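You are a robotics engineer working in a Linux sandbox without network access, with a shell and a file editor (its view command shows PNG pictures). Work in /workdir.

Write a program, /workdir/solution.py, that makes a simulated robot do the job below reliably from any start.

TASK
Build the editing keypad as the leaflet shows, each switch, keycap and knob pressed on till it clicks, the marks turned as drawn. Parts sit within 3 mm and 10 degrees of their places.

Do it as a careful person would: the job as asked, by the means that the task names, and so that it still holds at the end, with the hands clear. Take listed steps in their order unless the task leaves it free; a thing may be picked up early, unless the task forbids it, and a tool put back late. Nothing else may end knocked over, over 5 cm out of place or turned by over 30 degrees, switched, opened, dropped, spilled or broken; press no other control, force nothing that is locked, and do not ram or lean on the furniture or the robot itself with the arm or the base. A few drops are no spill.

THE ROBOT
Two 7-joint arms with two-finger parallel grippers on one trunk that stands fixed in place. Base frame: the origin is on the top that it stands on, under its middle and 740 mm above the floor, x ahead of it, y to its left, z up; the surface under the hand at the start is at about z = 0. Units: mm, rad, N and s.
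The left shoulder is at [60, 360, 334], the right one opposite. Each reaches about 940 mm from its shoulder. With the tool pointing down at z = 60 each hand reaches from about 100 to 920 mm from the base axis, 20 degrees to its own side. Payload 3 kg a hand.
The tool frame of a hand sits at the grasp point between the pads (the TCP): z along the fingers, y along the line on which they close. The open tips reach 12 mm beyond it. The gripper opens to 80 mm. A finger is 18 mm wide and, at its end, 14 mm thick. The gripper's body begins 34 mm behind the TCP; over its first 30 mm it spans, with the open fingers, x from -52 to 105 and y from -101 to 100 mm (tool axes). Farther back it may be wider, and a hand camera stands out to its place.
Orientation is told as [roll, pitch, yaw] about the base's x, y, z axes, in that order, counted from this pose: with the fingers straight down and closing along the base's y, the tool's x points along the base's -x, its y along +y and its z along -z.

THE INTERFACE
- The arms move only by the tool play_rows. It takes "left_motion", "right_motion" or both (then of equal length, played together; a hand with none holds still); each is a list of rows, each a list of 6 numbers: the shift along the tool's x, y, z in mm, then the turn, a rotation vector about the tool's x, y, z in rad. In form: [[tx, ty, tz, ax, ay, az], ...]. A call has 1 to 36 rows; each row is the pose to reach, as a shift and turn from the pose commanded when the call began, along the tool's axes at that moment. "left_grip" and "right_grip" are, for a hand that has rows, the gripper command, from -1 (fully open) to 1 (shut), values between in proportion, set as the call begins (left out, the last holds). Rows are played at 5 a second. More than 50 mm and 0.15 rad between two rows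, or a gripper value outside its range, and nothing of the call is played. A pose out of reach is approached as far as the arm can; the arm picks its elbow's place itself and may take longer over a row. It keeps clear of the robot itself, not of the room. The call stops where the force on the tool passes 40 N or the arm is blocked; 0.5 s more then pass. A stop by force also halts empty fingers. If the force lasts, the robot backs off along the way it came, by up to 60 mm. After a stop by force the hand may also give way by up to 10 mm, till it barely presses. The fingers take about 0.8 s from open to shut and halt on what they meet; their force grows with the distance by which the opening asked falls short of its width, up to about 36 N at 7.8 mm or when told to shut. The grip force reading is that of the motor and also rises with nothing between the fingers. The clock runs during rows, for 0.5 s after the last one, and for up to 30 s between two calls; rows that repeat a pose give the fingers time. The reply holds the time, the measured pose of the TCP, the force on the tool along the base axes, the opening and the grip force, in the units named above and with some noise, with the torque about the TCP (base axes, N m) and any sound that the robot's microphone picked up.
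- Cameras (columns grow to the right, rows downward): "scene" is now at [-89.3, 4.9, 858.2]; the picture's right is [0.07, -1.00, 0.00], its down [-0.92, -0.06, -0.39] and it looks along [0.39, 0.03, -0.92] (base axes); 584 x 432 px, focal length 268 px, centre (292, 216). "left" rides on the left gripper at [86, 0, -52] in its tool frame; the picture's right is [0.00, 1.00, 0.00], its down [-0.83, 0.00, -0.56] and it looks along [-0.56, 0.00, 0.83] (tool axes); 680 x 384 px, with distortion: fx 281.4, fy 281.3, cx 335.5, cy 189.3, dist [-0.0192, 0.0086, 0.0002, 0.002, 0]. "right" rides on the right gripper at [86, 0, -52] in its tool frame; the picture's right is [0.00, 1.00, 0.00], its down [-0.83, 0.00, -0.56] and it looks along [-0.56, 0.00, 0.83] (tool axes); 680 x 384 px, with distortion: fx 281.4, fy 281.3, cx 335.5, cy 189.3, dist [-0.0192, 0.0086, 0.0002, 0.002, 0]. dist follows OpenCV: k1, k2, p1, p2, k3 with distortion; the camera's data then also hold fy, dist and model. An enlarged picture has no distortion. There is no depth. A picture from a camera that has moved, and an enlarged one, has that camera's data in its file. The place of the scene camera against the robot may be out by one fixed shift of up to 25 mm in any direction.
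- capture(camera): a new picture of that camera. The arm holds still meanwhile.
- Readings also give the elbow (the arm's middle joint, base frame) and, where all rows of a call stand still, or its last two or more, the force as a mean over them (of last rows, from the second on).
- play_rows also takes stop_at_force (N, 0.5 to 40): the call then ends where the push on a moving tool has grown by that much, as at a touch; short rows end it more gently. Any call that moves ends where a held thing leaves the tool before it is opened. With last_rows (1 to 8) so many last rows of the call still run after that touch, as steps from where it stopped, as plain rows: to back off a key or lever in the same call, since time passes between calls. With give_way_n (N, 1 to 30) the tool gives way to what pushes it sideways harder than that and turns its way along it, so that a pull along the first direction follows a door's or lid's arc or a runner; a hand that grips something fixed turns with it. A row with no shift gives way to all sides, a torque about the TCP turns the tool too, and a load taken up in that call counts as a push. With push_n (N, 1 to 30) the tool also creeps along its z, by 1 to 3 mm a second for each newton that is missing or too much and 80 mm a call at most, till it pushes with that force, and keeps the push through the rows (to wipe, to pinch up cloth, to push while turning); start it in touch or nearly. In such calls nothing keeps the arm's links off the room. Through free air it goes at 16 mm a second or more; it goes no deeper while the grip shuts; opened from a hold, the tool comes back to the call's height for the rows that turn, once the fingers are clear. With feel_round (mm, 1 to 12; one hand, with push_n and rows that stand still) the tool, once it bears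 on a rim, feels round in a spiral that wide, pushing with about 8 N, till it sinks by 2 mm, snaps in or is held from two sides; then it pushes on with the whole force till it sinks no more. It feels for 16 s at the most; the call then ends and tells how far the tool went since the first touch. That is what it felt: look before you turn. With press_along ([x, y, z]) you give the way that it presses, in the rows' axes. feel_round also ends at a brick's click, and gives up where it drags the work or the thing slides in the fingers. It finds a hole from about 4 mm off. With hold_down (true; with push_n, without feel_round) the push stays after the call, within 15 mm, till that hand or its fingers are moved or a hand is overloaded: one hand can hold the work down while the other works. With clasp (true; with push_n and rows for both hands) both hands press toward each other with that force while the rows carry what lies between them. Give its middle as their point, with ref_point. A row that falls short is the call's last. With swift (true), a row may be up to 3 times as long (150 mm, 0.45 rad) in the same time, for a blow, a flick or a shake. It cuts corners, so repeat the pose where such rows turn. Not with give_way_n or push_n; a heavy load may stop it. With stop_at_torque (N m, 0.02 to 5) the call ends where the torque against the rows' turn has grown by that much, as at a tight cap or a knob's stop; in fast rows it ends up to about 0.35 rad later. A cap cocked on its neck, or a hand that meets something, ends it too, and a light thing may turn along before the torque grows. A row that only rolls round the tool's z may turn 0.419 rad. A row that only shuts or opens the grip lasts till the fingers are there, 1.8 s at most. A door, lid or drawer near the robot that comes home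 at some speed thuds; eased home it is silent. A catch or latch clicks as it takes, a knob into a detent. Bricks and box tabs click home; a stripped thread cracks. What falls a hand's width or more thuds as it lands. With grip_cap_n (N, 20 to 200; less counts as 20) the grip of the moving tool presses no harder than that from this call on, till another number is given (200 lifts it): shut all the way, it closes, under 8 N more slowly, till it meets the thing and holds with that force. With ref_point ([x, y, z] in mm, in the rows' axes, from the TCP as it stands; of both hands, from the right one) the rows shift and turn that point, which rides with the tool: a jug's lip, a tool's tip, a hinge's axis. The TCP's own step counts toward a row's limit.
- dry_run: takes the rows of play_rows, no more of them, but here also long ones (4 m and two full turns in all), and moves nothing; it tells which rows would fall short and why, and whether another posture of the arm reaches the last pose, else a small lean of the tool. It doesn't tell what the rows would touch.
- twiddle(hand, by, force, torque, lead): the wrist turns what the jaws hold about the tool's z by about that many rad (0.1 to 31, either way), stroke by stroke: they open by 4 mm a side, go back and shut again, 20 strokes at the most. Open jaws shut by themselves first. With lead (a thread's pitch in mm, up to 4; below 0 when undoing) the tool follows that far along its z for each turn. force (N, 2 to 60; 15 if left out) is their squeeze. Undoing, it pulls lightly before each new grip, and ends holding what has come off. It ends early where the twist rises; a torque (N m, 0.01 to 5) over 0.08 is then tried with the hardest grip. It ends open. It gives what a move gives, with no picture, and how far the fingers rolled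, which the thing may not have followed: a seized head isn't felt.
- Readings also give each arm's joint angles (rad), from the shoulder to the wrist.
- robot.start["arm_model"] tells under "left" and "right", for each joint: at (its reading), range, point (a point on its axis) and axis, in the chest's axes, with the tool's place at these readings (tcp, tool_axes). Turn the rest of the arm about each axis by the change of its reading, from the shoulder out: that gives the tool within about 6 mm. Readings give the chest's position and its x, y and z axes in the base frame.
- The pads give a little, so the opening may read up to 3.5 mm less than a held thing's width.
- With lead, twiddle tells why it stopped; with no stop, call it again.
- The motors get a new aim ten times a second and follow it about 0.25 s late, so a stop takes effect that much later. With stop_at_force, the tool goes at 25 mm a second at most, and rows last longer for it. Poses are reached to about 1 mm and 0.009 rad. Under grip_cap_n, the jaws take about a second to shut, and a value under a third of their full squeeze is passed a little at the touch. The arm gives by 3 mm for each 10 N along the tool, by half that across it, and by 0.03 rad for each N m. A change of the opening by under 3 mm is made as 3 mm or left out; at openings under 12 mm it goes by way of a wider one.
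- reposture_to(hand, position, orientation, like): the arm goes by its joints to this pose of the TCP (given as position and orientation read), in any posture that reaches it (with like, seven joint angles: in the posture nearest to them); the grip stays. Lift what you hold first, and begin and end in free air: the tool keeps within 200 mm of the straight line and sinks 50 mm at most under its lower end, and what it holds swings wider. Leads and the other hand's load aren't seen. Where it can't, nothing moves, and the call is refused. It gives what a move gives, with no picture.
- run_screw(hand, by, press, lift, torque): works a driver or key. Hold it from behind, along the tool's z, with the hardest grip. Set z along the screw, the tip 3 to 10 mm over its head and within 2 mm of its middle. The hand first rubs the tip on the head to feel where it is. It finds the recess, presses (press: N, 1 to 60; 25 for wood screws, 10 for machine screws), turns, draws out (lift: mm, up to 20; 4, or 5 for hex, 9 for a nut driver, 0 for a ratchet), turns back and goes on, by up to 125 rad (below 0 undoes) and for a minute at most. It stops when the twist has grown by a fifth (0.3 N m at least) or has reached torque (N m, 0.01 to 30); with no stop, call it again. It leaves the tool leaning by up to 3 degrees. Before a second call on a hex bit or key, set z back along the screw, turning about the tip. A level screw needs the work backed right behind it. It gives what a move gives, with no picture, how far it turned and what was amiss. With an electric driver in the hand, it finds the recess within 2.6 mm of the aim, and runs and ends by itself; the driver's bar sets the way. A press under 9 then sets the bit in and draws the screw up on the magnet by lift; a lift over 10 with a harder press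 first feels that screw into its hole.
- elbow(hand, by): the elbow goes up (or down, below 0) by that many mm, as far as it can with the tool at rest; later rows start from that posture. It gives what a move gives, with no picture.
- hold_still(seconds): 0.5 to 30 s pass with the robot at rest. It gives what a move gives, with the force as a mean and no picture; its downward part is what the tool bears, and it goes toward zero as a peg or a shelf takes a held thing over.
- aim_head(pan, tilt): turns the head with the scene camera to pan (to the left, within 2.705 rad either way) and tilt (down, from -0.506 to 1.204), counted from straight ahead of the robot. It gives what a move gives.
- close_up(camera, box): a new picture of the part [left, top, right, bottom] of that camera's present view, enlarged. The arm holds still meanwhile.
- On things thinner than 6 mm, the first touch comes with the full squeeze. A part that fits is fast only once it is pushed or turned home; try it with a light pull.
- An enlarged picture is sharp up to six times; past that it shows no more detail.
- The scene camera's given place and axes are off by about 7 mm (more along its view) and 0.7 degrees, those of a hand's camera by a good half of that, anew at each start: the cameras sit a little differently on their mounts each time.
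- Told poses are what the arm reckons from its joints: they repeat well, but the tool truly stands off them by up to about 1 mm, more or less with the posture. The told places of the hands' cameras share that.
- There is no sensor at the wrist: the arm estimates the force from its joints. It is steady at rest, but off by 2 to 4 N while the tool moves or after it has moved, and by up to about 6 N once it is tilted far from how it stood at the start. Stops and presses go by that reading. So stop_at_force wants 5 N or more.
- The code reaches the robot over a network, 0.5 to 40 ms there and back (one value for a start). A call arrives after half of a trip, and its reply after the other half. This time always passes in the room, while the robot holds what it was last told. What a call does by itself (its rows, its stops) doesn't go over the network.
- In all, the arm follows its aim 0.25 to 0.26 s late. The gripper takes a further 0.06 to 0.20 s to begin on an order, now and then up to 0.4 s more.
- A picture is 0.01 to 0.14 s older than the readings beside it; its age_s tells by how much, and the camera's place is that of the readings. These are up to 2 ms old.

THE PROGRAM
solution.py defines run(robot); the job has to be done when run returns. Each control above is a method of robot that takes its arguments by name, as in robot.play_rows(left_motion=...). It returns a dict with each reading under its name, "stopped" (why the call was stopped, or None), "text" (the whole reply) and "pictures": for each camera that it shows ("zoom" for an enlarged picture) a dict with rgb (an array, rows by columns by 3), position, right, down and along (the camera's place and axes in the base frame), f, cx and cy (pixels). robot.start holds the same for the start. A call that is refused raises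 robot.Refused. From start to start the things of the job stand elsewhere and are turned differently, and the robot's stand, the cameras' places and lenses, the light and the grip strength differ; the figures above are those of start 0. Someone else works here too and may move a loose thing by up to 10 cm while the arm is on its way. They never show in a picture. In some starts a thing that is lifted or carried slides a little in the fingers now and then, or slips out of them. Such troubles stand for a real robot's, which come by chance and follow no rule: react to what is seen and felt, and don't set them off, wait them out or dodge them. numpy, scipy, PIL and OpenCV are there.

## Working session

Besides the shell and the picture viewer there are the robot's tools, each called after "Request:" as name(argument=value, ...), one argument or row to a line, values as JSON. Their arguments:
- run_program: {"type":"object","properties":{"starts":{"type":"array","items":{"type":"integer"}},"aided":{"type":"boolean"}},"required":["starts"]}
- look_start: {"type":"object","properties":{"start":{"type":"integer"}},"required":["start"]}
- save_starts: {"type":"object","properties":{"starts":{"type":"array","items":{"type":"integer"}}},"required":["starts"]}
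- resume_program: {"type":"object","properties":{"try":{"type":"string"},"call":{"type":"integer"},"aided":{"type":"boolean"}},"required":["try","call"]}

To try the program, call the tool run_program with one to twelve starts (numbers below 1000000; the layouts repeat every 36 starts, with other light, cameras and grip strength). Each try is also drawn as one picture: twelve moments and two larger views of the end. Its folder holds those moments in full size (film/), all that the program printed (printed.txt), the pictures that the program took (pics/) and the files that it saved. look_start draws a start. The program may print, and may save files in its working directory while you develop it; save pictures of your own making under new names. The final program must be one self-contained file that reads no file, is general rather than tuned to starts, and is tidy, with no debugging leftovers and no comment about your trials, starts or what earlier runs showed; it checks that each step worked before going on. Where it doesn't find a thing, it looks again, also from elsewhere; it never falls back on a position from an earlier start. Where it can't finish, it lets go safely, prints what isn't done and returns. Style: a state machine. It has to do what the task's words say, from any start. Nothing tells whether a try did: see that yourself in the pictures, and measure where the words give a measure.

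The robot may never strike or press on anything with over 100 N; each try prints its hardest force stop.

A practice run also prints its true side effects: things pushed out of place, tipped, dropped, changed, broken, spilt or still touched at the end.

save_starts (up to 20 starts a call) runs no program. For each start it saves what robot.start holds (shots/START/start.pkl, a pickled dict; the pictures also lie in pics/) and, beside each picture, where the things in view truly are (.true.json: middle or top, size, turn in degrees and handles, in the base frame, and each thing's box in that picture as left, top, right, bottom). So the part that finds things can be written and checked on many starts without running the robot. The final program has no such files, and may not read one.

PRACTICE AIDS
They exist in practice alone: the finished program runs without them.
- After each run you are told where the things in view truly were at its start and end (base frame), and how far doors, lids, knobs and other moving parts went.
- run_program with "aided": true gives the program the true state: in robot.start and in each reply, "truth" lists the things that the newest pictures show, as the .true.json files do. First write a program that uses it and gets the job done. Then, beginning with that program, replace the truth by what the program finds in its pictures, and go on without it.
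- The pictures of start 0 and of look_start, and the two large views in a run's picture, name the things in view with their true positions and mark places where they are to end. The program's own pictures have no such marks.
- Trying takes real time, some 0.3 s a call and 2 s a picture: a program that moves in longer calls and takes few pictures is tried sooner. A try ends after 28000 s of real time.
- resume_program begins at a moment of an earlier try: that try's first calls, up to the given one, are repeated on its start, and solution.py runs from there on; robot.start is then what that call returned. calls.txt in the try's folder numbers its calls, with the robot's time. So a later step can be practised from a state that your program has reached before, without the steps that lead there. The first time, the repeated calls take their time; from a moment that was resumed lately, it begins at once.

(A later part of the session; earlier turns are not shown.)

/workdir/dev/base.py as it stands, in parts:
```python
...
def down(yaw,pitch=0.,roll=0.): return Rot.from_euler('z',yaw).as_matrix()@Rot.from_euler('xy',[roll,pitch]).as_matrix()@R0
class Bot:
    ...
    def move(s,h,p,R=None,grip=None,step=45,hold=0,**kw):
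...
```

Request:
run_program(
  starts=[0],
  aided=true,
)

```text
start 0: the program ran to its end; ended at 13 s after 21 calls; force stops 2, the hardest at 40 N; side effects: none; picture: runs/003_start0/film.png
truly, at the start (base frame, mm): keypad case middle [335.0, 165.0, 19.0], turned -165.0 degrees; green keycap middle [151.0, -242.0, 5.0], turned -49.0 degrees; red keycap middle [329.0, 53.0, 5.0], turned 46.0 degrees; orange keycap middle [167.0, -96.0, 5.0], turned 144.0 degrees; knurled knob middle [382.0, 362.0, 9.0], turned -111.0 degrees; knurled knob middle [232.0, -184.0, 9.0], turned 130.0 degrees; leaflet middle [601.0, 106.0, 133.0], turned -92.0 degrees
truly, at the end (base frame, mm): keypad case middle [335.0, 165.0, 19.0], turned -165.0 degrees; key switch middle [264.0, 43.0, 8.0], turned -21.0 degrees; white keycap middle [189.0, 116.0, 5.0], turned -43.0 degrees; green keycap middle [151.0, -242.0, 5.0], turned -49.0 degrees; yellow keycap middle [361.0, -44.0, 5.0], turned 42.0 degrees; black keycap middle [382.0, -91.0, 5.0], turned 94.0 degrees; purple keycap middle [258.0, -16.0, 5.0], turned 99.0 degrees; key switch middle [408.0, 19.0, 8.0], turned 49.0 degrees; red keycap middle [329.0, 53.0, 5.0], turned 46.0 degrees; blue keycap middle [292.0, -79.0, 5.0], turned 65.0 degrees; pink keycap middle [172.0, 44.0, 5.0], turned -164.0 degrees; key switch middle [395.0, 63.0, 8.0], turned 3.0 degrees; orange keycap middle [167.0, -96.0, 5.0], turned 144.0 degrees; knurled knob middle [382.0, 362.0, 9.0], turned -111.0 degrees; knurled knob middle [232.0, -184.0, 9.0], turned 130.0 degrees; leaflet middle [601.0, 106.0, 133.0], turned -92.0 degrees
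, 'rgb': (385, 680, 3)}
move left [370 106 250] -> [370.4, 106.3, 250.0] [0.002, -0.203, 0.0] F [1.1, 2.3, 1.7] w 80.0 0.2 None t 7.8 []
move left [335 165 120] -> [334.7, 165.0, 120.1] [0.0, 0.002, -0.004] F [0.6, 0.1, 1.4] w 80.0 0.1 None t 9.2 []
move left [329  53 120] -> [329.5, 52.4, 120.3] [-0.001, -0.002, 0.0] F [1.8, 1.0, 1.4] w 80.0 0.1 None t 10.6 []
move left [329  53  40] -> [329.2, 53.1, 40.5] [-0.001, 0.0, 0.002] F [-0.3, 0.9, 2.4] w 80.0 0.0 None t 11.5 []
[{'name': 'keypad case', 'centre': [335.0, 165.0, 19.0], 'size': [190.0, 105.0, 38.0], 'yaw': -165.0, 'tilt': 0, 'foot_top_z': [0.0, 38.0]}, {'name': 'key switch', 'centre': [264.0, 43.0, 8.0], 'size': [16.0, 16.0, 16.0], 'yaw': -21.0, 'tilt': 0, 'foot_top_z': [0.0, 16.0]}, {'name': 'green keycap', 'centre': [151.0, -242.0, 5.0], 'size': [18.0, 18.0, 10.0], 'yaw': -49.0, 'tilt': 0, 'foot_top_z': [0.0, 11.0]}, {'name': 'yellow keycap', 'centre': [361.0, -44.0, 5.0], 'size': [18.0, 18.0, 10.0], 'yaw': 42.0, 'tilt': 0, 'foot_top_z': [0.0, 11.0]}, {'name': 'black keycap', 'centre': [382.0, -91.0, 5.0], 'size': [18.0, 18.0, 10.0], 'yaw': 94.0, 'tilt': 0, 'foot_top_z': [0.0, 11.0]}, {'name': 'purple keycap', 'centre': [258.0, -16.0, 5.0], 'size': [18.0, 18.0, 10.0], 'yaw': 99.0, 'tilt': 0, 'foot_top_z': [0.0, 11.0]}, {'name': 'key switch', 'centre': [408.0, 19.0, 8.0], 'size': [16.0, 16.0, 16.0], 'yaw': 49.0, 'tilt': 0, 'foot_top_z': [0.0, 16.0]}, {'name': 'red keycap', 'centre': [329.0, 53.0, 5.0], 'size': [18.0, 18.0, 10.0], 'yaw': 46.0, 'tilt': 0, 'foot_top_z': [0.0, 11.0]}, {'name': 'blue keycap', 'centre': [292.0, -79.0, 5.0], 'size': [18.0, 18.0, 10.0], 'yaw': 65.0, 'tilt': 0, 'foot_top_z': [0.0, 11.0]}, {'name': 'key switch', 'centre': [395.0, 63.0, 8.0], 'size': [16.0, 16.0, 16.0], 'yaw': 3.0, 'tilt':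 0, 'foot_top_z': [0.0, 16.0]}, {'name': 'orange keycap', 'centre': [167.0, -96.0, 5.0], 'size': [18.0, 18.0, 10.0], 'yaw': 144.0, 'tilt': 0, 'foot_top_z': [0.0, 11.0]}, {'name': 'knurled knob', 'centre': [382.0, 362.0, 9.0], 'size': [22.0, 22.0, 18.0], 'yaw': -111.0, 'tilt': 0, 'foot_top_z': [0.0, 18.0]}, {'name': 'knurled knob', 'centre': [232.0, -184.0, 9.0], 'size': [22.0, 22.0, 18.0], 'yaw': 130.0, 'tilt': 0, 'foot_top_z': [0.0, 18.0]}, {'name': 'leaflet', 'centre': [601.0, 106.0, 133.0], 'size': [420.0, 193.0, 265.0], 'yaw': -92.0, 'tilt': 0, 'foot_top_z': [0.0, 265.0]}]
move left [329  53 200] -> [328.9, 52.6, 200.4] [-0.005, -0.003, 0.0] F [0.9, 0.9, -0.6] w 80.0 0.1 None t 13.0 []
```

```bash
cd /workdir/runs/003_start0; ls -R . | head -60; cut -c1-900 printed.txt | head -150; cat calls.txt
```

```text
.:
calls.txt
film
film.png
pics
printed.txt
solution.py

./film:
00_0s.png
01_0s.png
02_5s.png
03_5s.png
04_5s.png
05_5s.png
06_11s.png
07_11s.png
08_11s.png
09_11s.png
10_13s.png
11_13s.png

./pics:
000_left.json
000_left.png
000_right.json
000_right.png
000_scene.json
000_scene.png
005_scene.json
005_scene.png
006_zoom.json
006_zoom.png
007_zoom.json
007_zoom.png
008_zoom.json
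008_zoom.png
010_left.json
010_left.png
011_zoom.json
011_zoom.png
013_left.json
013_left.png
015_left.json
015_left.png
016_zoom.json
016_zoom.png
020_left.json
020_left.png
021_zoom.json
021_zoom.png
['Refused', 'start']
[{'name': 'keypad case', 'centre': [335.0, 165.0, 19.0], 'size': [190.0, 105.0, 38.0], 'yaw': -165.0, 'tilt': 0, 'foot_top_z': [0.0, 38.0]}, {'name': 'green keycap', 'centre': [151.0, -242.0, 5.0], 'size': [18.0, 18.0, 10.0], 'yaw': -49.0, 'tilt': 0, 'foot_top_z': [0.0, 11.0]}, {'name': 'red keycap', 'centre': [329.0, 53.0, 5.0], 'size': [18.0, 18.0, 10.0], 'yaw': 46.0, 'tilt': 0, 'foot_top_z': [0.0, 11.0]}, {'name': 'orange keycap', 'centre': [167.0, -96.0, 5.0], 'size': [18.0, 18.0, 10.0], 'yaw': 144.0, 'tilt': 0, 'foot_top_z': [0.0, 11.0]}, {'name': 'knurled knob', 'centre': [382.0, 362.0, 9.0], 'size': [22.0, 22.0, 18.0], 'yaw': -111.0, 'tilt': 0, 'foot_top_z': [0.0, 18.0]}, {'name': 'knurled knob', 'centre': [232.0, -184.0, 9.0], 'size': [22.0, 22.0, 18.0], 'yaw': 130.0, 'tilt': 0, 'foot_top_z': [0.0, 18.0]}, {'name': 'leaflet', 'centre': [601.0, 106.0, 133.0], 'size': [420.0, 193.0
move left [625.6 245.4 380. ] -> [624.9, 245.6, 271.6] [0.0, 0.002, 0.002] F [0.1, 0.8, 1.4] w 80.0 0.0 stopped in row 2 (left hand): the force on the tool passed its limit at 40 N (the readings are from after the stop); the commanded pose is now the measured one t 0.9 []
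time: 0.9
left_position: [624.9, 245.6, 271.6]
left_orientation: [0.0, 0.002, 0.002]
left_contact_force: [0.1, 0.8, 1.4]
left_torque: [-0.12, 0.15, -0.05]
left_width: 80.0
left_gripper_force: 0.0
left_joint angles: [0.124, 0.148, 0.079, 2.042, -0.014, 0.953, 0.211]
left_elbow: [185.9, 338.0, 634.0]
right_position: [568.5, -270.3, 250.5]
right_orientation: [0.0, 0.0, 0.0]
right_contact_force: [0.1, -0.3, 0.3]
right_torque: [0.01, -0.05, 0.02]
right_width: 80.0
right_gripper_force: 0.1
right_joint angles: [0.089, 0.009, 0.086, 2.283, -0.002, 0.85, 0.175]
right_elbow: [144.0, -344.9, 649.1]
left joints allow a turn about the tool's z of: [3.84, -1.92]
the left wrist leant on something, up to 42 N
chest position: [-0.1, -0.0, 333.8]
chest axes: [[1.0, 0.0, -0.0002], [0.0, 1.0, 0.0], [0.0002, 0.0, 1.0]]
head pan, tilt: [0.07, 1.173]
stops so far: 1, the hardest at 40 N
stopped in row 2 (left hand): the force on the tool passed its limit at 40 N (the readings are from after the stop); the commanded pose is now the measured one
dict_keys(['stopped', 'text', 'time', 'left_position', 'left_orientation', 'left_contact_force', 'left_torque', 'left_width', 'left_gripper_force', 'left_joint angles', 'left_elbow', 'right_position', 'right_orientation', 'right_contact_force', 'right_torque', 'right_width', 'right_gripper_force', 'right_joint angles', 'right_elbow', "left joints allow a turn about the tool's z of", 'the left wrist leant on something, up to 42 N', 'chest position', 'chest axes', 'head pan, tilt', 'stops so far', 'stopped in row 2 (left hand)', 'truth', 'pictures'])
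move right [ 568.5 -270.4  380. ] -> [568.7, -271.0, 379.6] [0.0, 0.0, 0.0] F [-0.7, 0.0, 0.2] w 80.0 0.0 None t 2.1 []
move left [400 560 380] -> [617.6, 252.2, 271.0] [0.0, 0.012, 0.002] F [0.4, -0.3, -1.9] w 80.0 0.0 stopped in row 2 (left hand): the arm was blocked (hand on something outside); the commanded pose is now the measured one t 2.9 []
move right [ 400 -450  380] -> [400.0, -450.9, 379.2] [0.002, -0.002, 0.0] F [0.8, 1.9, -0.4] w 80.0 0.0 None t 4.8 []
taken
3.89 times; it has an f, cx and cy of its own
{'position': array([-89.3,   5. , 858.2]), 'right': array([ 6.960e-02, -9.976e-01,  1.000e-04]), 'down': array([-0.9195, -0.0642, -0.3877]), 'along': array([ 0.3868,  0.0269, -0.9218]), 'f': 1045.2, 'cx': 319.3, 'cy': 609.2, 'age_s': 0.1, 'rgb': (432, 584, 3)}
{'position': array([-89.3,   5. , 858.2]), 'right': array([ 6.960e-02, -9.976e-01,  1.000e-04]), 'down': array([-0.9195, -0.0642, -0.3877]), 'along': array([ 0.3868,  0.0269, -0.9218]), 'f': 2108.7, 'cx': 32.8, 'cy': 832.6, 'age_s': 0.117, 'rgb': (432, 584, 3)}
move left [330 106 330] -> [613.3, 249.4, 271.9] [0.002, 0.007, 0.0] F [1.5, 1.8, -0.4] w 80.0 0.0 stopped in row 2 (left hand): the force on the tool passed its limit at 40 N (the readings are from after the stop); the commanded pose is now the measured one t 5.8 []
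{'position': array([527.8, 249.2, 325.2]), 'right': array([6.0e-04, 1.0e+00, 3.6e-03]), 'down': array([ 0.8305, -0.0025,  0.5571]), 'along': array([ 0.5571,  0.0026, -0.8305]), 'f': 558.7, 'cx': 332.3, 'cy': 187.0, 'age_s': 0.129, 'rgb': (385, 680, 3)}
move left [370 106 250] -> [370.4, 106.3, 250.0] [0.002, -0.203, 0.0] F [1.1, 2.3, 1.7] w 80.0 0.2 None t 7.8 []
move left [335 165 120] -> [334.7, 165.0, 120.1] [0.0, 0.002, -0.004] F [0.6, 0.1, 1.4] w 80.0 0.1 None t 9.2 []
move left [329  53 120] -> [329.5, 52.4, 120.3] [-0.001, -0.002, 0.0] F [1.8, 1.0, 1.4] w 80.0 0.1 None t 10.6 []
move left [329  53  40] -> [329.2, 53.1, 40.5] [-0.001, 0.0, 0.002] F [-0.3, 0.9, 2.4] w 80.0 0.0 None t 11.5 []
[{'name': 'keypad case', 'centre': [335.0, 165.0, 19.0], 'size': [190.0, 105.0, 38.0], 'yaw': -165.0, 'tilt': 0, 'foot_top_z': [0.0, 38.0]}, {'name': 'key switch', 'centre': [264.0, 43.0, 8.0], 'size': [16.0, 16.0, 16.0], 'yaw': -21.0, 'tilt': 0, 'foot_top_z': [0.0, 16.0]}, {'name': 'green keycap', 'centre': [151.0, -242.0, 5.0], 'size': [18.0, 18.0, 10.0], 'yaw': -49.0, 'tilt': 0, 'foot_top_z': [0.0, 11.0]}, {'name': 'yellow keycap', 'centre': [361.0, -44.0, 5.0], 'size': [18.0, 18.0, 10.0], 'yaw': 42.0, 'tilt': 0, 'foot_top_z': [0.0, 11.0]}, {'name': 'black keycap', 'centre': [382.0, -91.0, 5.0], 'size': [18.0, 18.0, 10.0], 'yaw': 94.0, 'tilt': 0, 'foot_top_z': [0.0, 11.0]}, {'name': 'purple keycap', 'centre': [258.0, -16.0, 5.0], 'size': [18.0, 18.0, 10.0], 'yaw': 99.0, 'tilt': 0, 'foot_top_z': [0.0, 11.0]}, {'name': 'key switch', 'centre': [408.0, 19.0, 8.0], 'size': [16.0, 16.0, 16.
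move left [329  53 200] -> [328.9, 52.6, 200.4] [-0.005, -0.003, 0.0] F [0.9, 0.9, -0.6] w 80.0 0.1 None t 13.0 []
1 0.9 s play_rows
2 2.1 s play_rows
3 2.9 s play_rows
4 4.8 s play_rows
5 4.9 s capture
6 4.9 s close_up
7 4.9 s close_up
8 5.0 s close_up
9 5.8 s play_rows
10 5.9 s capture
11 5.9 s close_up
12 7.8 s play_rows
13 7.9 s capture
14 9.2 s play_rows
15 9.3 s capture
16 9.3 s close_up
17 10.6 s play_rows
18 11.5 s play_rows
19 11.6 s capture
20 11.6 s close_up
21 13.0 s play_rows
```

View /workdir/runs/003_start0/film.png

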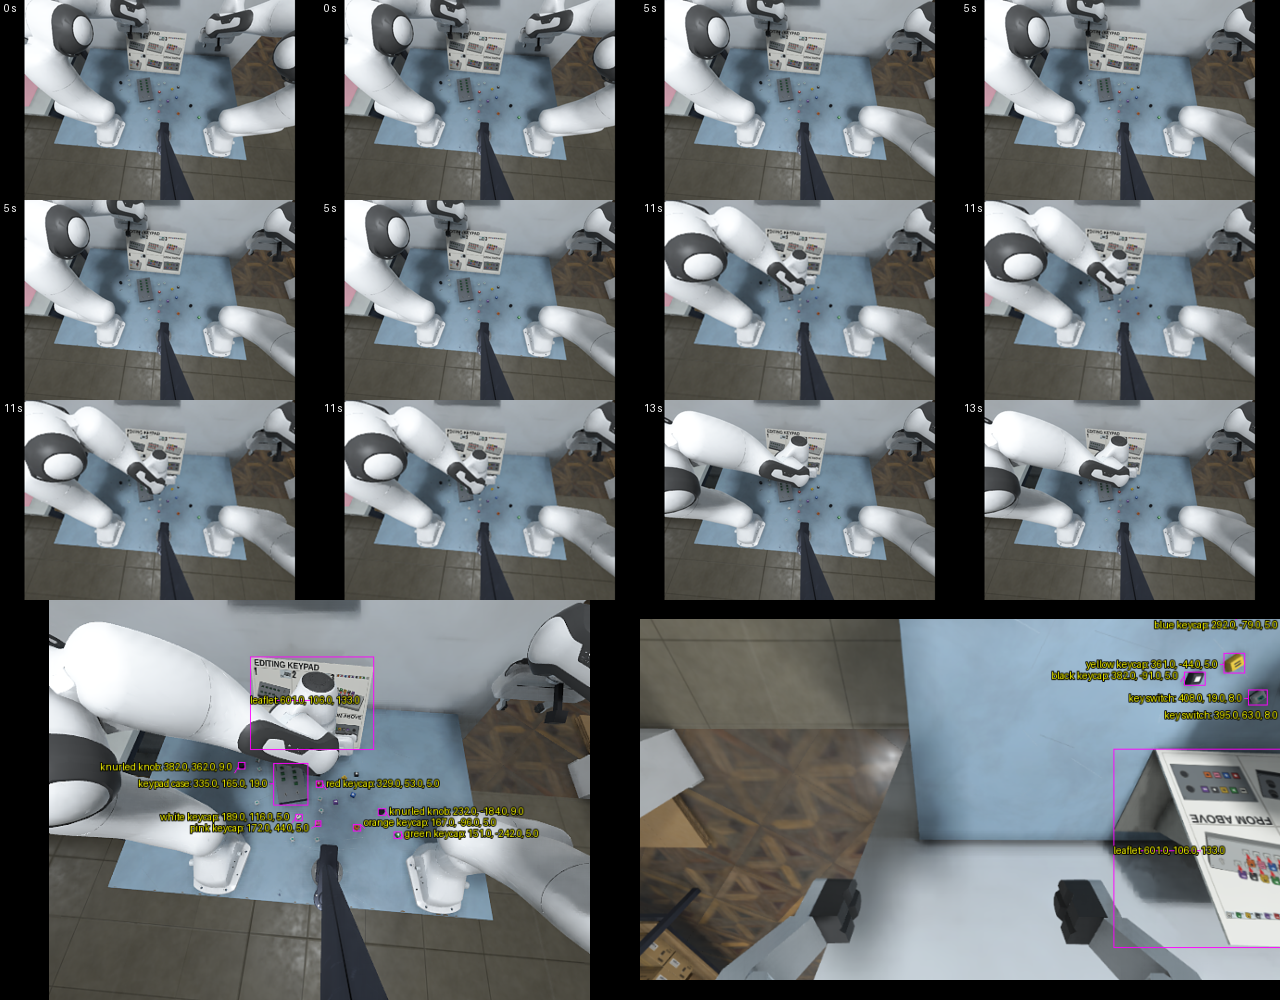

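View /workdir/runs/003_start0/pics/006_zoom.png

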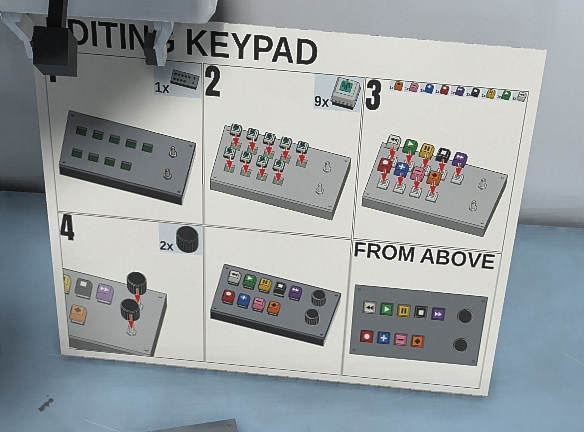

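View /workdir/runs/003_start0/pics/007_zoom.png

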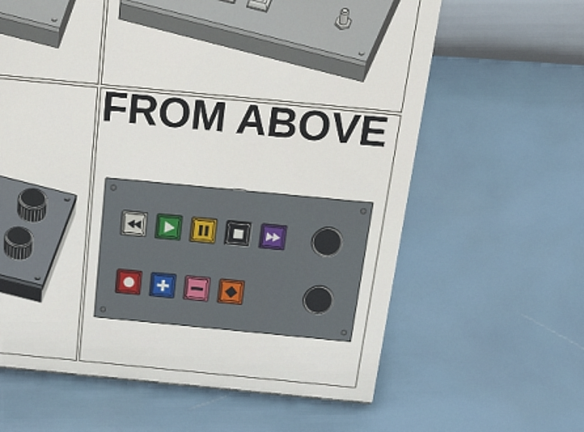

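View /workdir/runs/003_start0/pics/013_left.png

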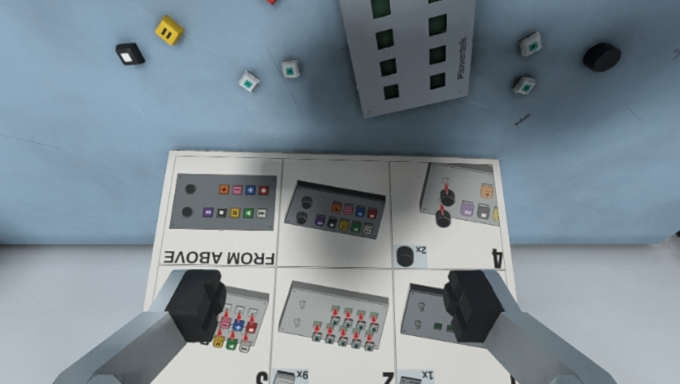

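View /workdir/runs/003_start0/pics/016_zoom.png

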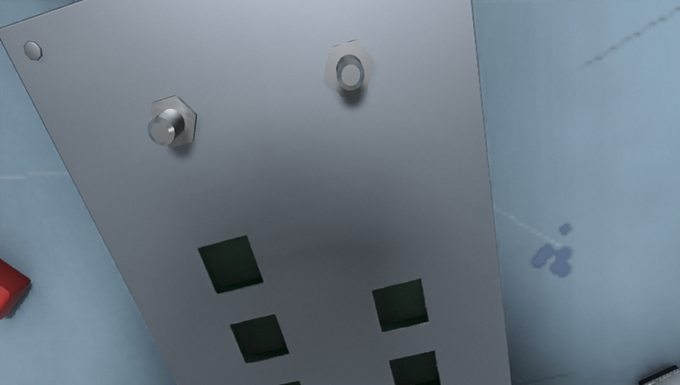

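View /workdir/runs/003_start0/pics/020_left.png

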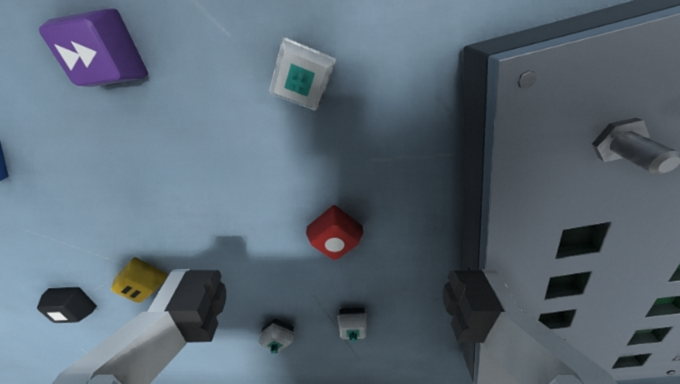

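View /workdir/runs/003_start0/pics/008_zoom.png

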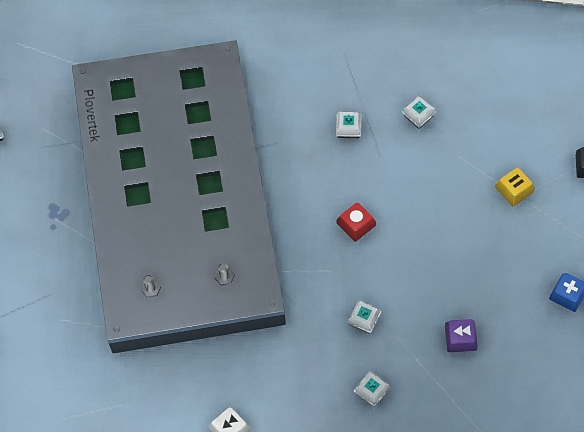

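```bash
cd /workdir; cat dev/base.py > solution.py; cat >> solution.py <<'EOF'
def zoom_at(robot,cam,pic,P,half):
    d=np.array(P,float)-pic['position']; z=d@pic['along']
    u=pic['cx']+pic['f']*(d@pic['right'])/z; v=pic['cy']+pic['f']*(d@pic['down'])/z
    h,w=pic['rgb'].shape[:2]
    hw=half; hh=half*h/w
    u=np.clip(u,hw,w-hw); v=np.clip(v,hh,h-hh)
    return robot.close_up(camera=cam,box=[int(u-hw),int(v-hh),int(u+hw),int(v+hh)])
def run(robot):
    b=Bot(robot)
    b.move('left',[400,330,240])
    b.move('right',[400,-400,250])
    robot.aim_head(pan=0.1,tilt=0.5)
    robot.capture(camera='scene')
    robot.aim_head(pan=0.1,tilt=1.1)
    o=robot.capture(camera='scene'); pic=o['pictures']['scene']
    for P in [(570,230,60),(570,100,60),(570,-30,60),(630,230,170),(630,100,170),(630,-30,170)]:
        zoom_at(robot,'scene',pic,P,48)
    # side views
    b.move('left',[340,165,110],down(0,0))
    b.move('left',[395,63,110],down(0,0))
    b.move('left',[400,63,45],down(0,0))
    o=robot.capture(camera='left'); pic=o['pictures']['left']
    zoom_at(robot,'left',pic,(395,63,8),57)
    zoom_at(robot,'left',pic,(408,19,8),57)
    zoom_at(robot,'left',pic,(329,53,8),57)
    b.move('left',[380,50,60],down(0,-0.6))
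    o=robot.capture(camera='left'); pic=o['pictures']['left']
    zoom_at(robot,'left',pic,(395,63,8),57)
    zoom_at(robot,'left',pic,(408,19,8),57)
    zoom_at(robot,'left',pic,(329,53,8),57)
    b.move('left',[380,165,120],down(0,0))
    b.move('left',[400,165,70],down(0,0))
    o=robot.capture(camera='left'); pic=o['pictures']['left']
    zoom_at(robot,'left',pic,(335,185,20),80)
    zoom_at(robot,'left',pic,(275,165,30),80)
    b.move('left',[400,362,70],down(0,0))
    o=robot.capture(camera='left'); pic=o['pictures']['left']
    zoom_at(robot,'left',pic,(382,362,10),57)
    b.move('left',[450,362,50],down(0,0))
    o=robot.capture(camera='left'); pic=o['pictures']['left']
    zoom_at(robot,'left',pic,(382,362,10),80)
    b.move('left',[400,362,200],down(0,0))
EOF
```

```text
(no output)
```

Request:
run_program(
  starts=[0],
)

```text
start 0: the program ran to its end; ended at 22 s after 36 calls; force stops 0; side effects: none; picture: runs/004_start0/film.png
truly, at the start (base frame, mm): keypad case middle [335.0, 165.0, 19.0], turned -165.0 degrees; green keycap middle [151.0, -242.0, 5.0], turned -49.0 degrees; red keycap middle [329.0, 53.0, 5.0], turned 46.0 degrees; orange keycap middle [167.0, -96.0, 5.0], turned 144.0 degrees; knurled knob middle [382.0, 362.0, 9.0], turned -111.0 degrees; knurled knob middle [232.0, -184.0, 9.0], turned 130.0 degrees; leaflet middle [601.0, 106.0, 133.0], turned -92.0 degrees
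truly, at the end (base frame, mm): keypad case middle [335.0, 165.0, 19.0], turned -165.0 degrees; white keycap middle [189.0, 116.0, 5.0], turned -43.0 degrees; green keycap middle [151.0, -242.0, 5.0], turned -49.0 degrees; yellow keycap middle [361.0, -44.0, 5.0], turned 42.0 degrees; black keycap middle [382.0, -91.0, 5.0], turned 94.0 degrees; purple keycap middle [258.0, -16.0, 5.0], turned 99.0 degrees; key switch middle [371.0, 290.0, 8.0], turned 124.0 degrees; key switch middle [411.0, 303.0, 8.0], turned -102.0 degrees; pink keycap middle [172.0, 44.0, 5.0], turned -164.0 degrees; orange keycap middle [167.0, -96.0, 5.0], turned 144.0 degrees; knurled knob middle [382.0, 362.0, 9.0], turned -111.0 degrees; knurled knob middle [232.0, -184.0, 9.0], turned 130.0 degrees; leaflet middle [601.0, 106.0, 133.0], turned -92.0 degrees
move left [400 330 240] -> [399.5, 329.5, 240.0] [-0.002, -0.005, 0.0] F [1.8, -0.1, 0.4] w 80.0 0.0 None t 1.7 []
move right [ 400 -400  250] -> [399.3, -400.2, 249.7] [0.003, -0.003, 0.0] F [0.6, 1.8, 0.4] w 80.0 0.1 None t 3.3 []
move left [340 165 110] -> [339.3, 164.0, 110.4] [0.002, 0.001, 0.0] F [1.3, 2.8, -0.5] w 80.0 0.0 None t 8.3 []
move left [395  63 110] -> [394.9, 62.5, 110.1] [0.004, 0.002, 0.0] F [-1.2, 2.6, 1.2] w 80.0 0.0 None t 9.4 []
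move left [400  63  45] -> [400.3, 62.5, 45.0] [0.0, 0.0, 0.0] F [1.5, 0.6, 2.0] w 80.0 0.0 None t 10.3 []
move left [380  50  60] -> [380.5, 50.3, 59.3] [0.0, -0.597, 0.002] F [1.0, 1.6, 1.3] w 80.0 0.1 None t 13.0 []
move left [380 165 120] -> [380.5, 165.6, 120.1] [-0.003, -0.002, -0.002] F [0.1, -1.9, -0.5] w 80.0 0.0 None t 14.9 []
move left [400 165  70] -> [400.7, 165.8, 69.7] [-0.001, 0.0, -0.002] F [0.9, 1.3, 1.6] w 80.0 0.0 None t 15.8 []
move left [400 362  70] -> [400.4, 361.3, 69.7] [0.0, -0.002, -0.002] F [1.2, -0.7, -0.4] w 80.0 0.1 None t 18.2 []
move left [450 362  50] -> [450.1, 361.7, 49.5] [0.0, -0.002, -0.002] F [-0.2, 1.3, 0.4] w 80.0 0.2 None t 20.0 []
move left [400 362 200] -> [400.3, 361.1, 200.4] [0.0, -0.002, -0.002] F [-0.5, -0.4, 0.6] w 80.0 0.1 None t 22.2 []
```

```bash
cd /workdir; cat > dev/mont.py <<'EOF'
import sys,cv2,numpy as np,glob,os
def mont(files,out,cols=3,scale=1.0):
    ims=[cv2.imread(f) for f in files]
    ims=[cv2.resize(i,None,fx=scale,fy=scale,interpolation=cv2.INTER_AREA) if scale!=1 else i for i in ims]
    H=max(i.shape[0] for i in ims); W=max(i.shape[1] for i in ims)
    rows=(len(ims)+cols-1)//cols
    m=np.zeros((rows*H,cols*W,3),np.uint8)
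    for k,(i,f) in enumerate(zip(ims,files)):
        y,x=k//cols*H,k%cols*W
        m[y:y+i.shape[0],x:x+i.shape[1]]=i
        cv2.putText(m,os.path.basename(f)[:-4],(x+3,y+14),0,0.45,(0,255,255),1)
    cv2.imwrite(out,m)
if __name__=='__main__':
    mont(sys.argv[4:],sys.argv[1],int(sys.argv[2]),float(sys.argv[3]))
EOF
ls runs/004_start0/pics/*.png; cd runs/004_start0/pics; python3 /workdir/dev/mont.py /tmp/m.png 3 1 004_scene.png 007_zoom.png 008_zoom.png 009_zoom.png 010_zoom.png 011_zoom.png 012_zoom.png;  python3 /workdir/dev/mont.py /tmp/m2.png 3 1 01[6-9]*.png 02*.png 03*.png
```

```text
runs/004_start0/pics/000_left.png
runs/004_start0/pics/000_right.png
runs/004_start0/pics/000_scene.png
runs/004_start0/pics/004_scene.png
runs/004_start0/pics/006_scene.png
runs/004_start0/pics/007_zoom.png
runs/004_start0/pics/008_zoom.png
runs/004_start0/pics/009_zoom.png
runs/004_start0/pics/010_zoom.png
runs/004_start0/pics/011_zoom.png
runs/004_start0/pics/012_zoom.png
runs/004_start0/pics/016_left.png
runs/004_start0/pics/017_zoom.png
runs/004_start0/pics/018_zoom.png
runs/004_start0/pics/019_zoom.png
runs/004_start0/pics/022_left.png
runs/004_start0/pics/023_zoom.png
runs/004_start0/pics/024_zoom.png
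runs/004_start0/pics/025_zoom.png
runs/004_start0/pics/028_left.png
runs/004_start0/pics/029_zoom.png
runs/004_start0/pics/030_zoom.png
runs/004_start0/pics/033_left.png
runs/004_start0/pics/034_zoom.png
runs/004_start0/pics/036_left.png
runs/004_start0/pics/037_zoom.png
```

View /tmp/m.png

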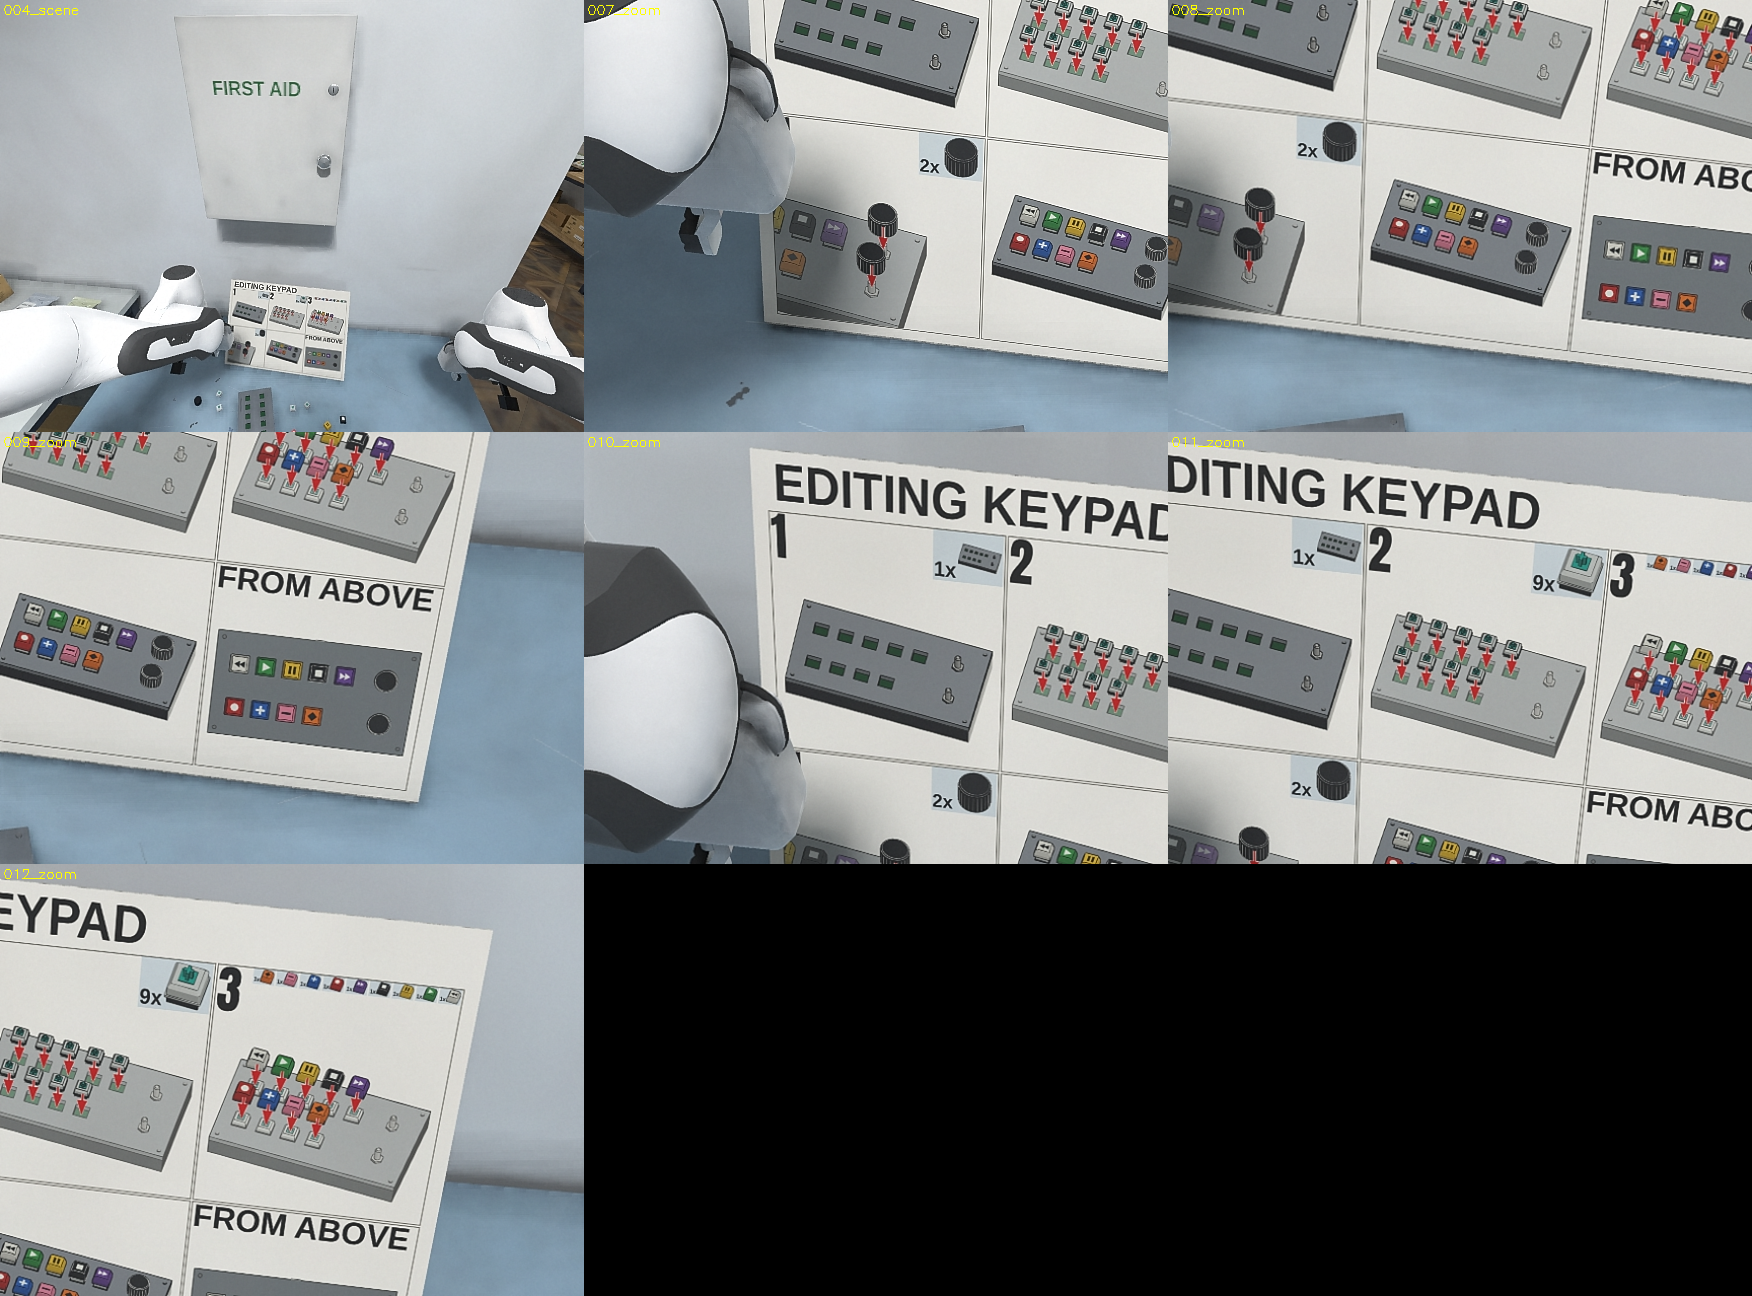

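View /tmp/m2.png

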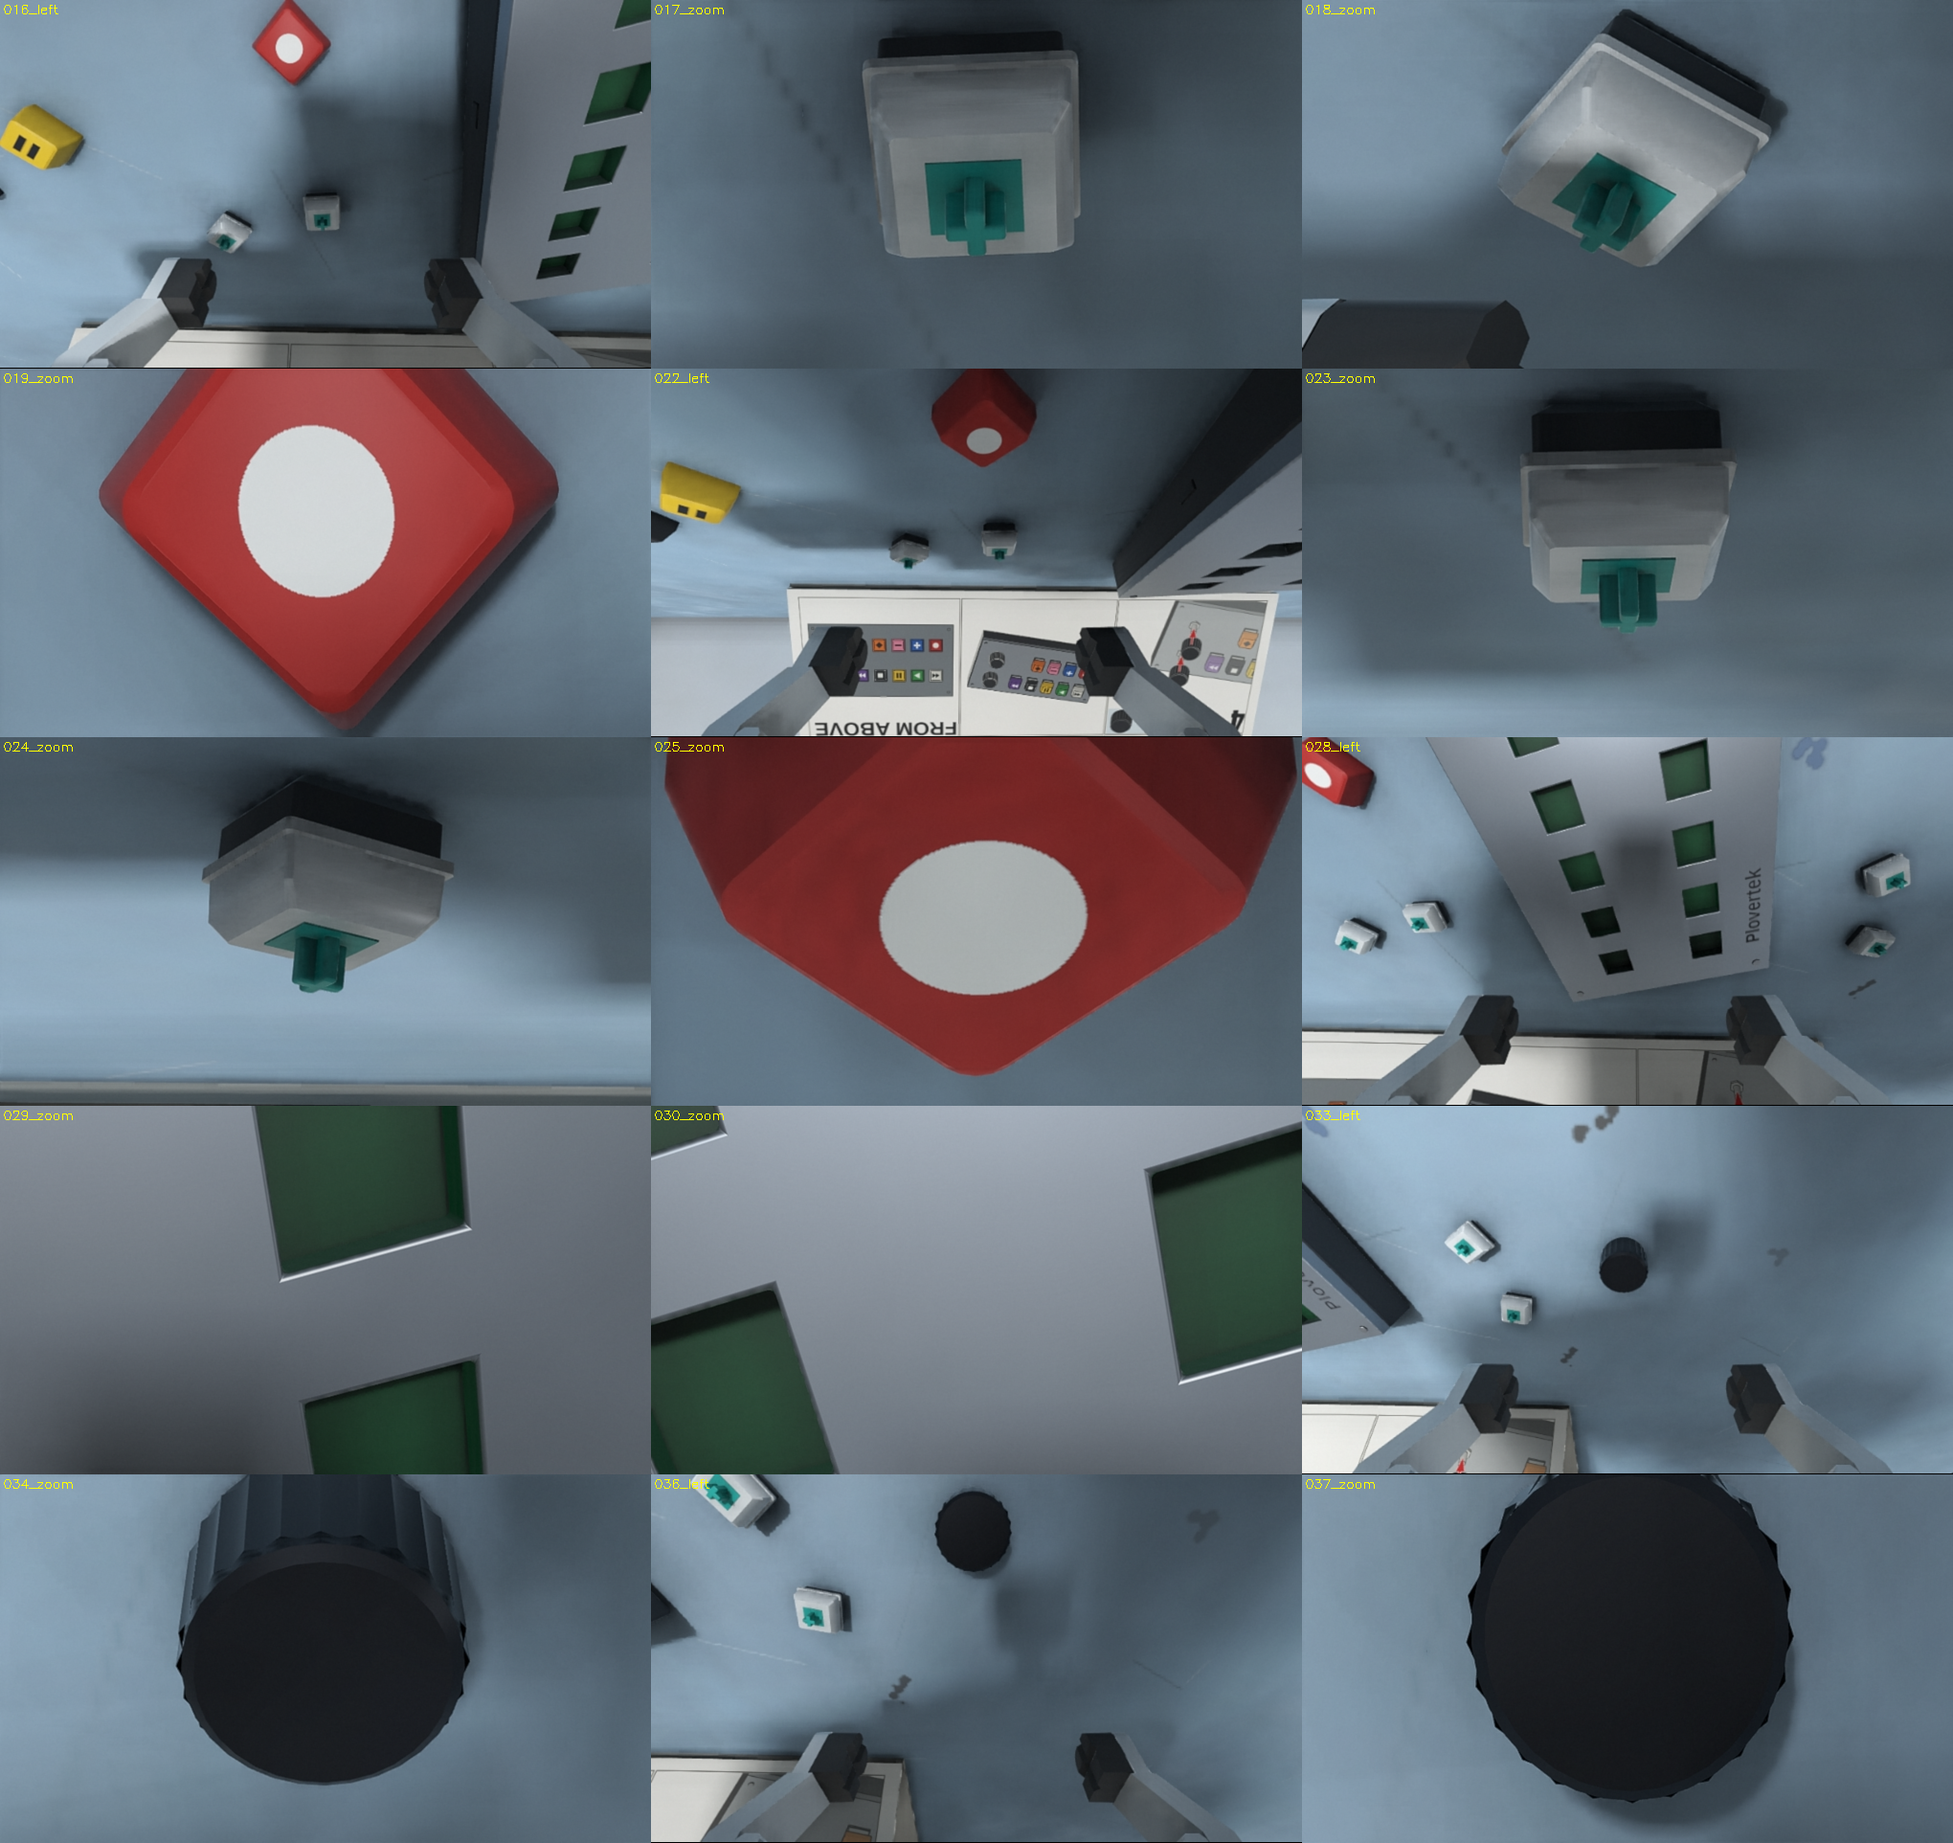

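```bash
cd /workdir; cat >> dev/base.py <<'EOF'
def zoom_at(robot,cam,pic,P,half):
    d=np.array(P,float)-pic['position']; z=d@pic['along']
    u=pic['cx']+pic['f']*(d@pic['right'])/z; v=pic['cy']+pic['f']*(d@pic['down'])/z
    h,w=pic['rgb'].shape[:2]
    hw=half; hh=half*h/w
    u=np.clip(u,hw,w-hw); v=np.clip(v,hh,h-hh)
    return robot.close_up(camera=cam,box=[int(u-hw),int(v-hh),int(u+hw),int(v+hh)])
EOF
cat dev/base.py > solution.py; cat >> solution.py <<'EOF'
def run(robot):
    b=Bot(robot)
    b.move('left',[400,330,240])
    b.move('right',[400,-400,250])
    print(robot.dry_run(left_motion=[[100,0,100,0,0,0],[300,-200,200,0,0,0],[350,-300,200,0,0,1.5],[0,0,0,0,0,3.0],[0,0,0,0,0,-3.0]]))
    print(robot.dry_run(left_motion=[[100,0,100,0,0,0],[-800,0,200,0,0,0]])['text'])
    print(robot.dry_run(left_motion=[[100,0,100,0,0,0],[0,-700,0,0,0,0]])['text'])
    print(robot.dry_run(left_motion=[[100,0,100,0,0,0]])['text'])
    data=[]
    C=np.array([335,165,20.])
    for yaw,h,back,pitch in [(0,150,0,0),(0,90,25,0),(0.8,110,10,0),(1.6,110,10,0),(1.6,130,-30,0.3),(0.2,130,-30,0.4),(-0.8,110,10,0),(-1.6,110,10,0),(-1.6,70,25,0),(-2.4,110,10,0),(-3.0,110,10,0),(-1.5,170,0,0),(0,110,0,-0.3)]:
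        p=C+[back*np.cos(yaw),back*np.sin(yaw),h-20]
        b.move('left',p,down(yaw,pitch),hold=2)
        o=robot.capture(camera='left'); data.append(o)
        o=robot.close_up(camera='left',box=[170,40,510,232]); data.append(o)
    b.move('left',[350,250,200],down(0))
    # look at the mast and the left gripper with the right hand
    b.move('right',[400,-200,200],down(1.57))
    b.move('right',[380,-100,180],down(1.57,-0.9))
    data.append(robot.capture(camera='right'))
    b.move('right',[400,-200,200],down(1.57))
    b.move('right',[300,-200,200],down(2.6,-0.6))
    data.append(robot.capture(camera='right'))
    b.move('left',[300,100,200],down(-2.8,-0.6))
    data.append(robot.capture(camera='left'))
    pickle.dump(data,open('cal.pkl','wb'))
EOF
```

```text
(no output)
```

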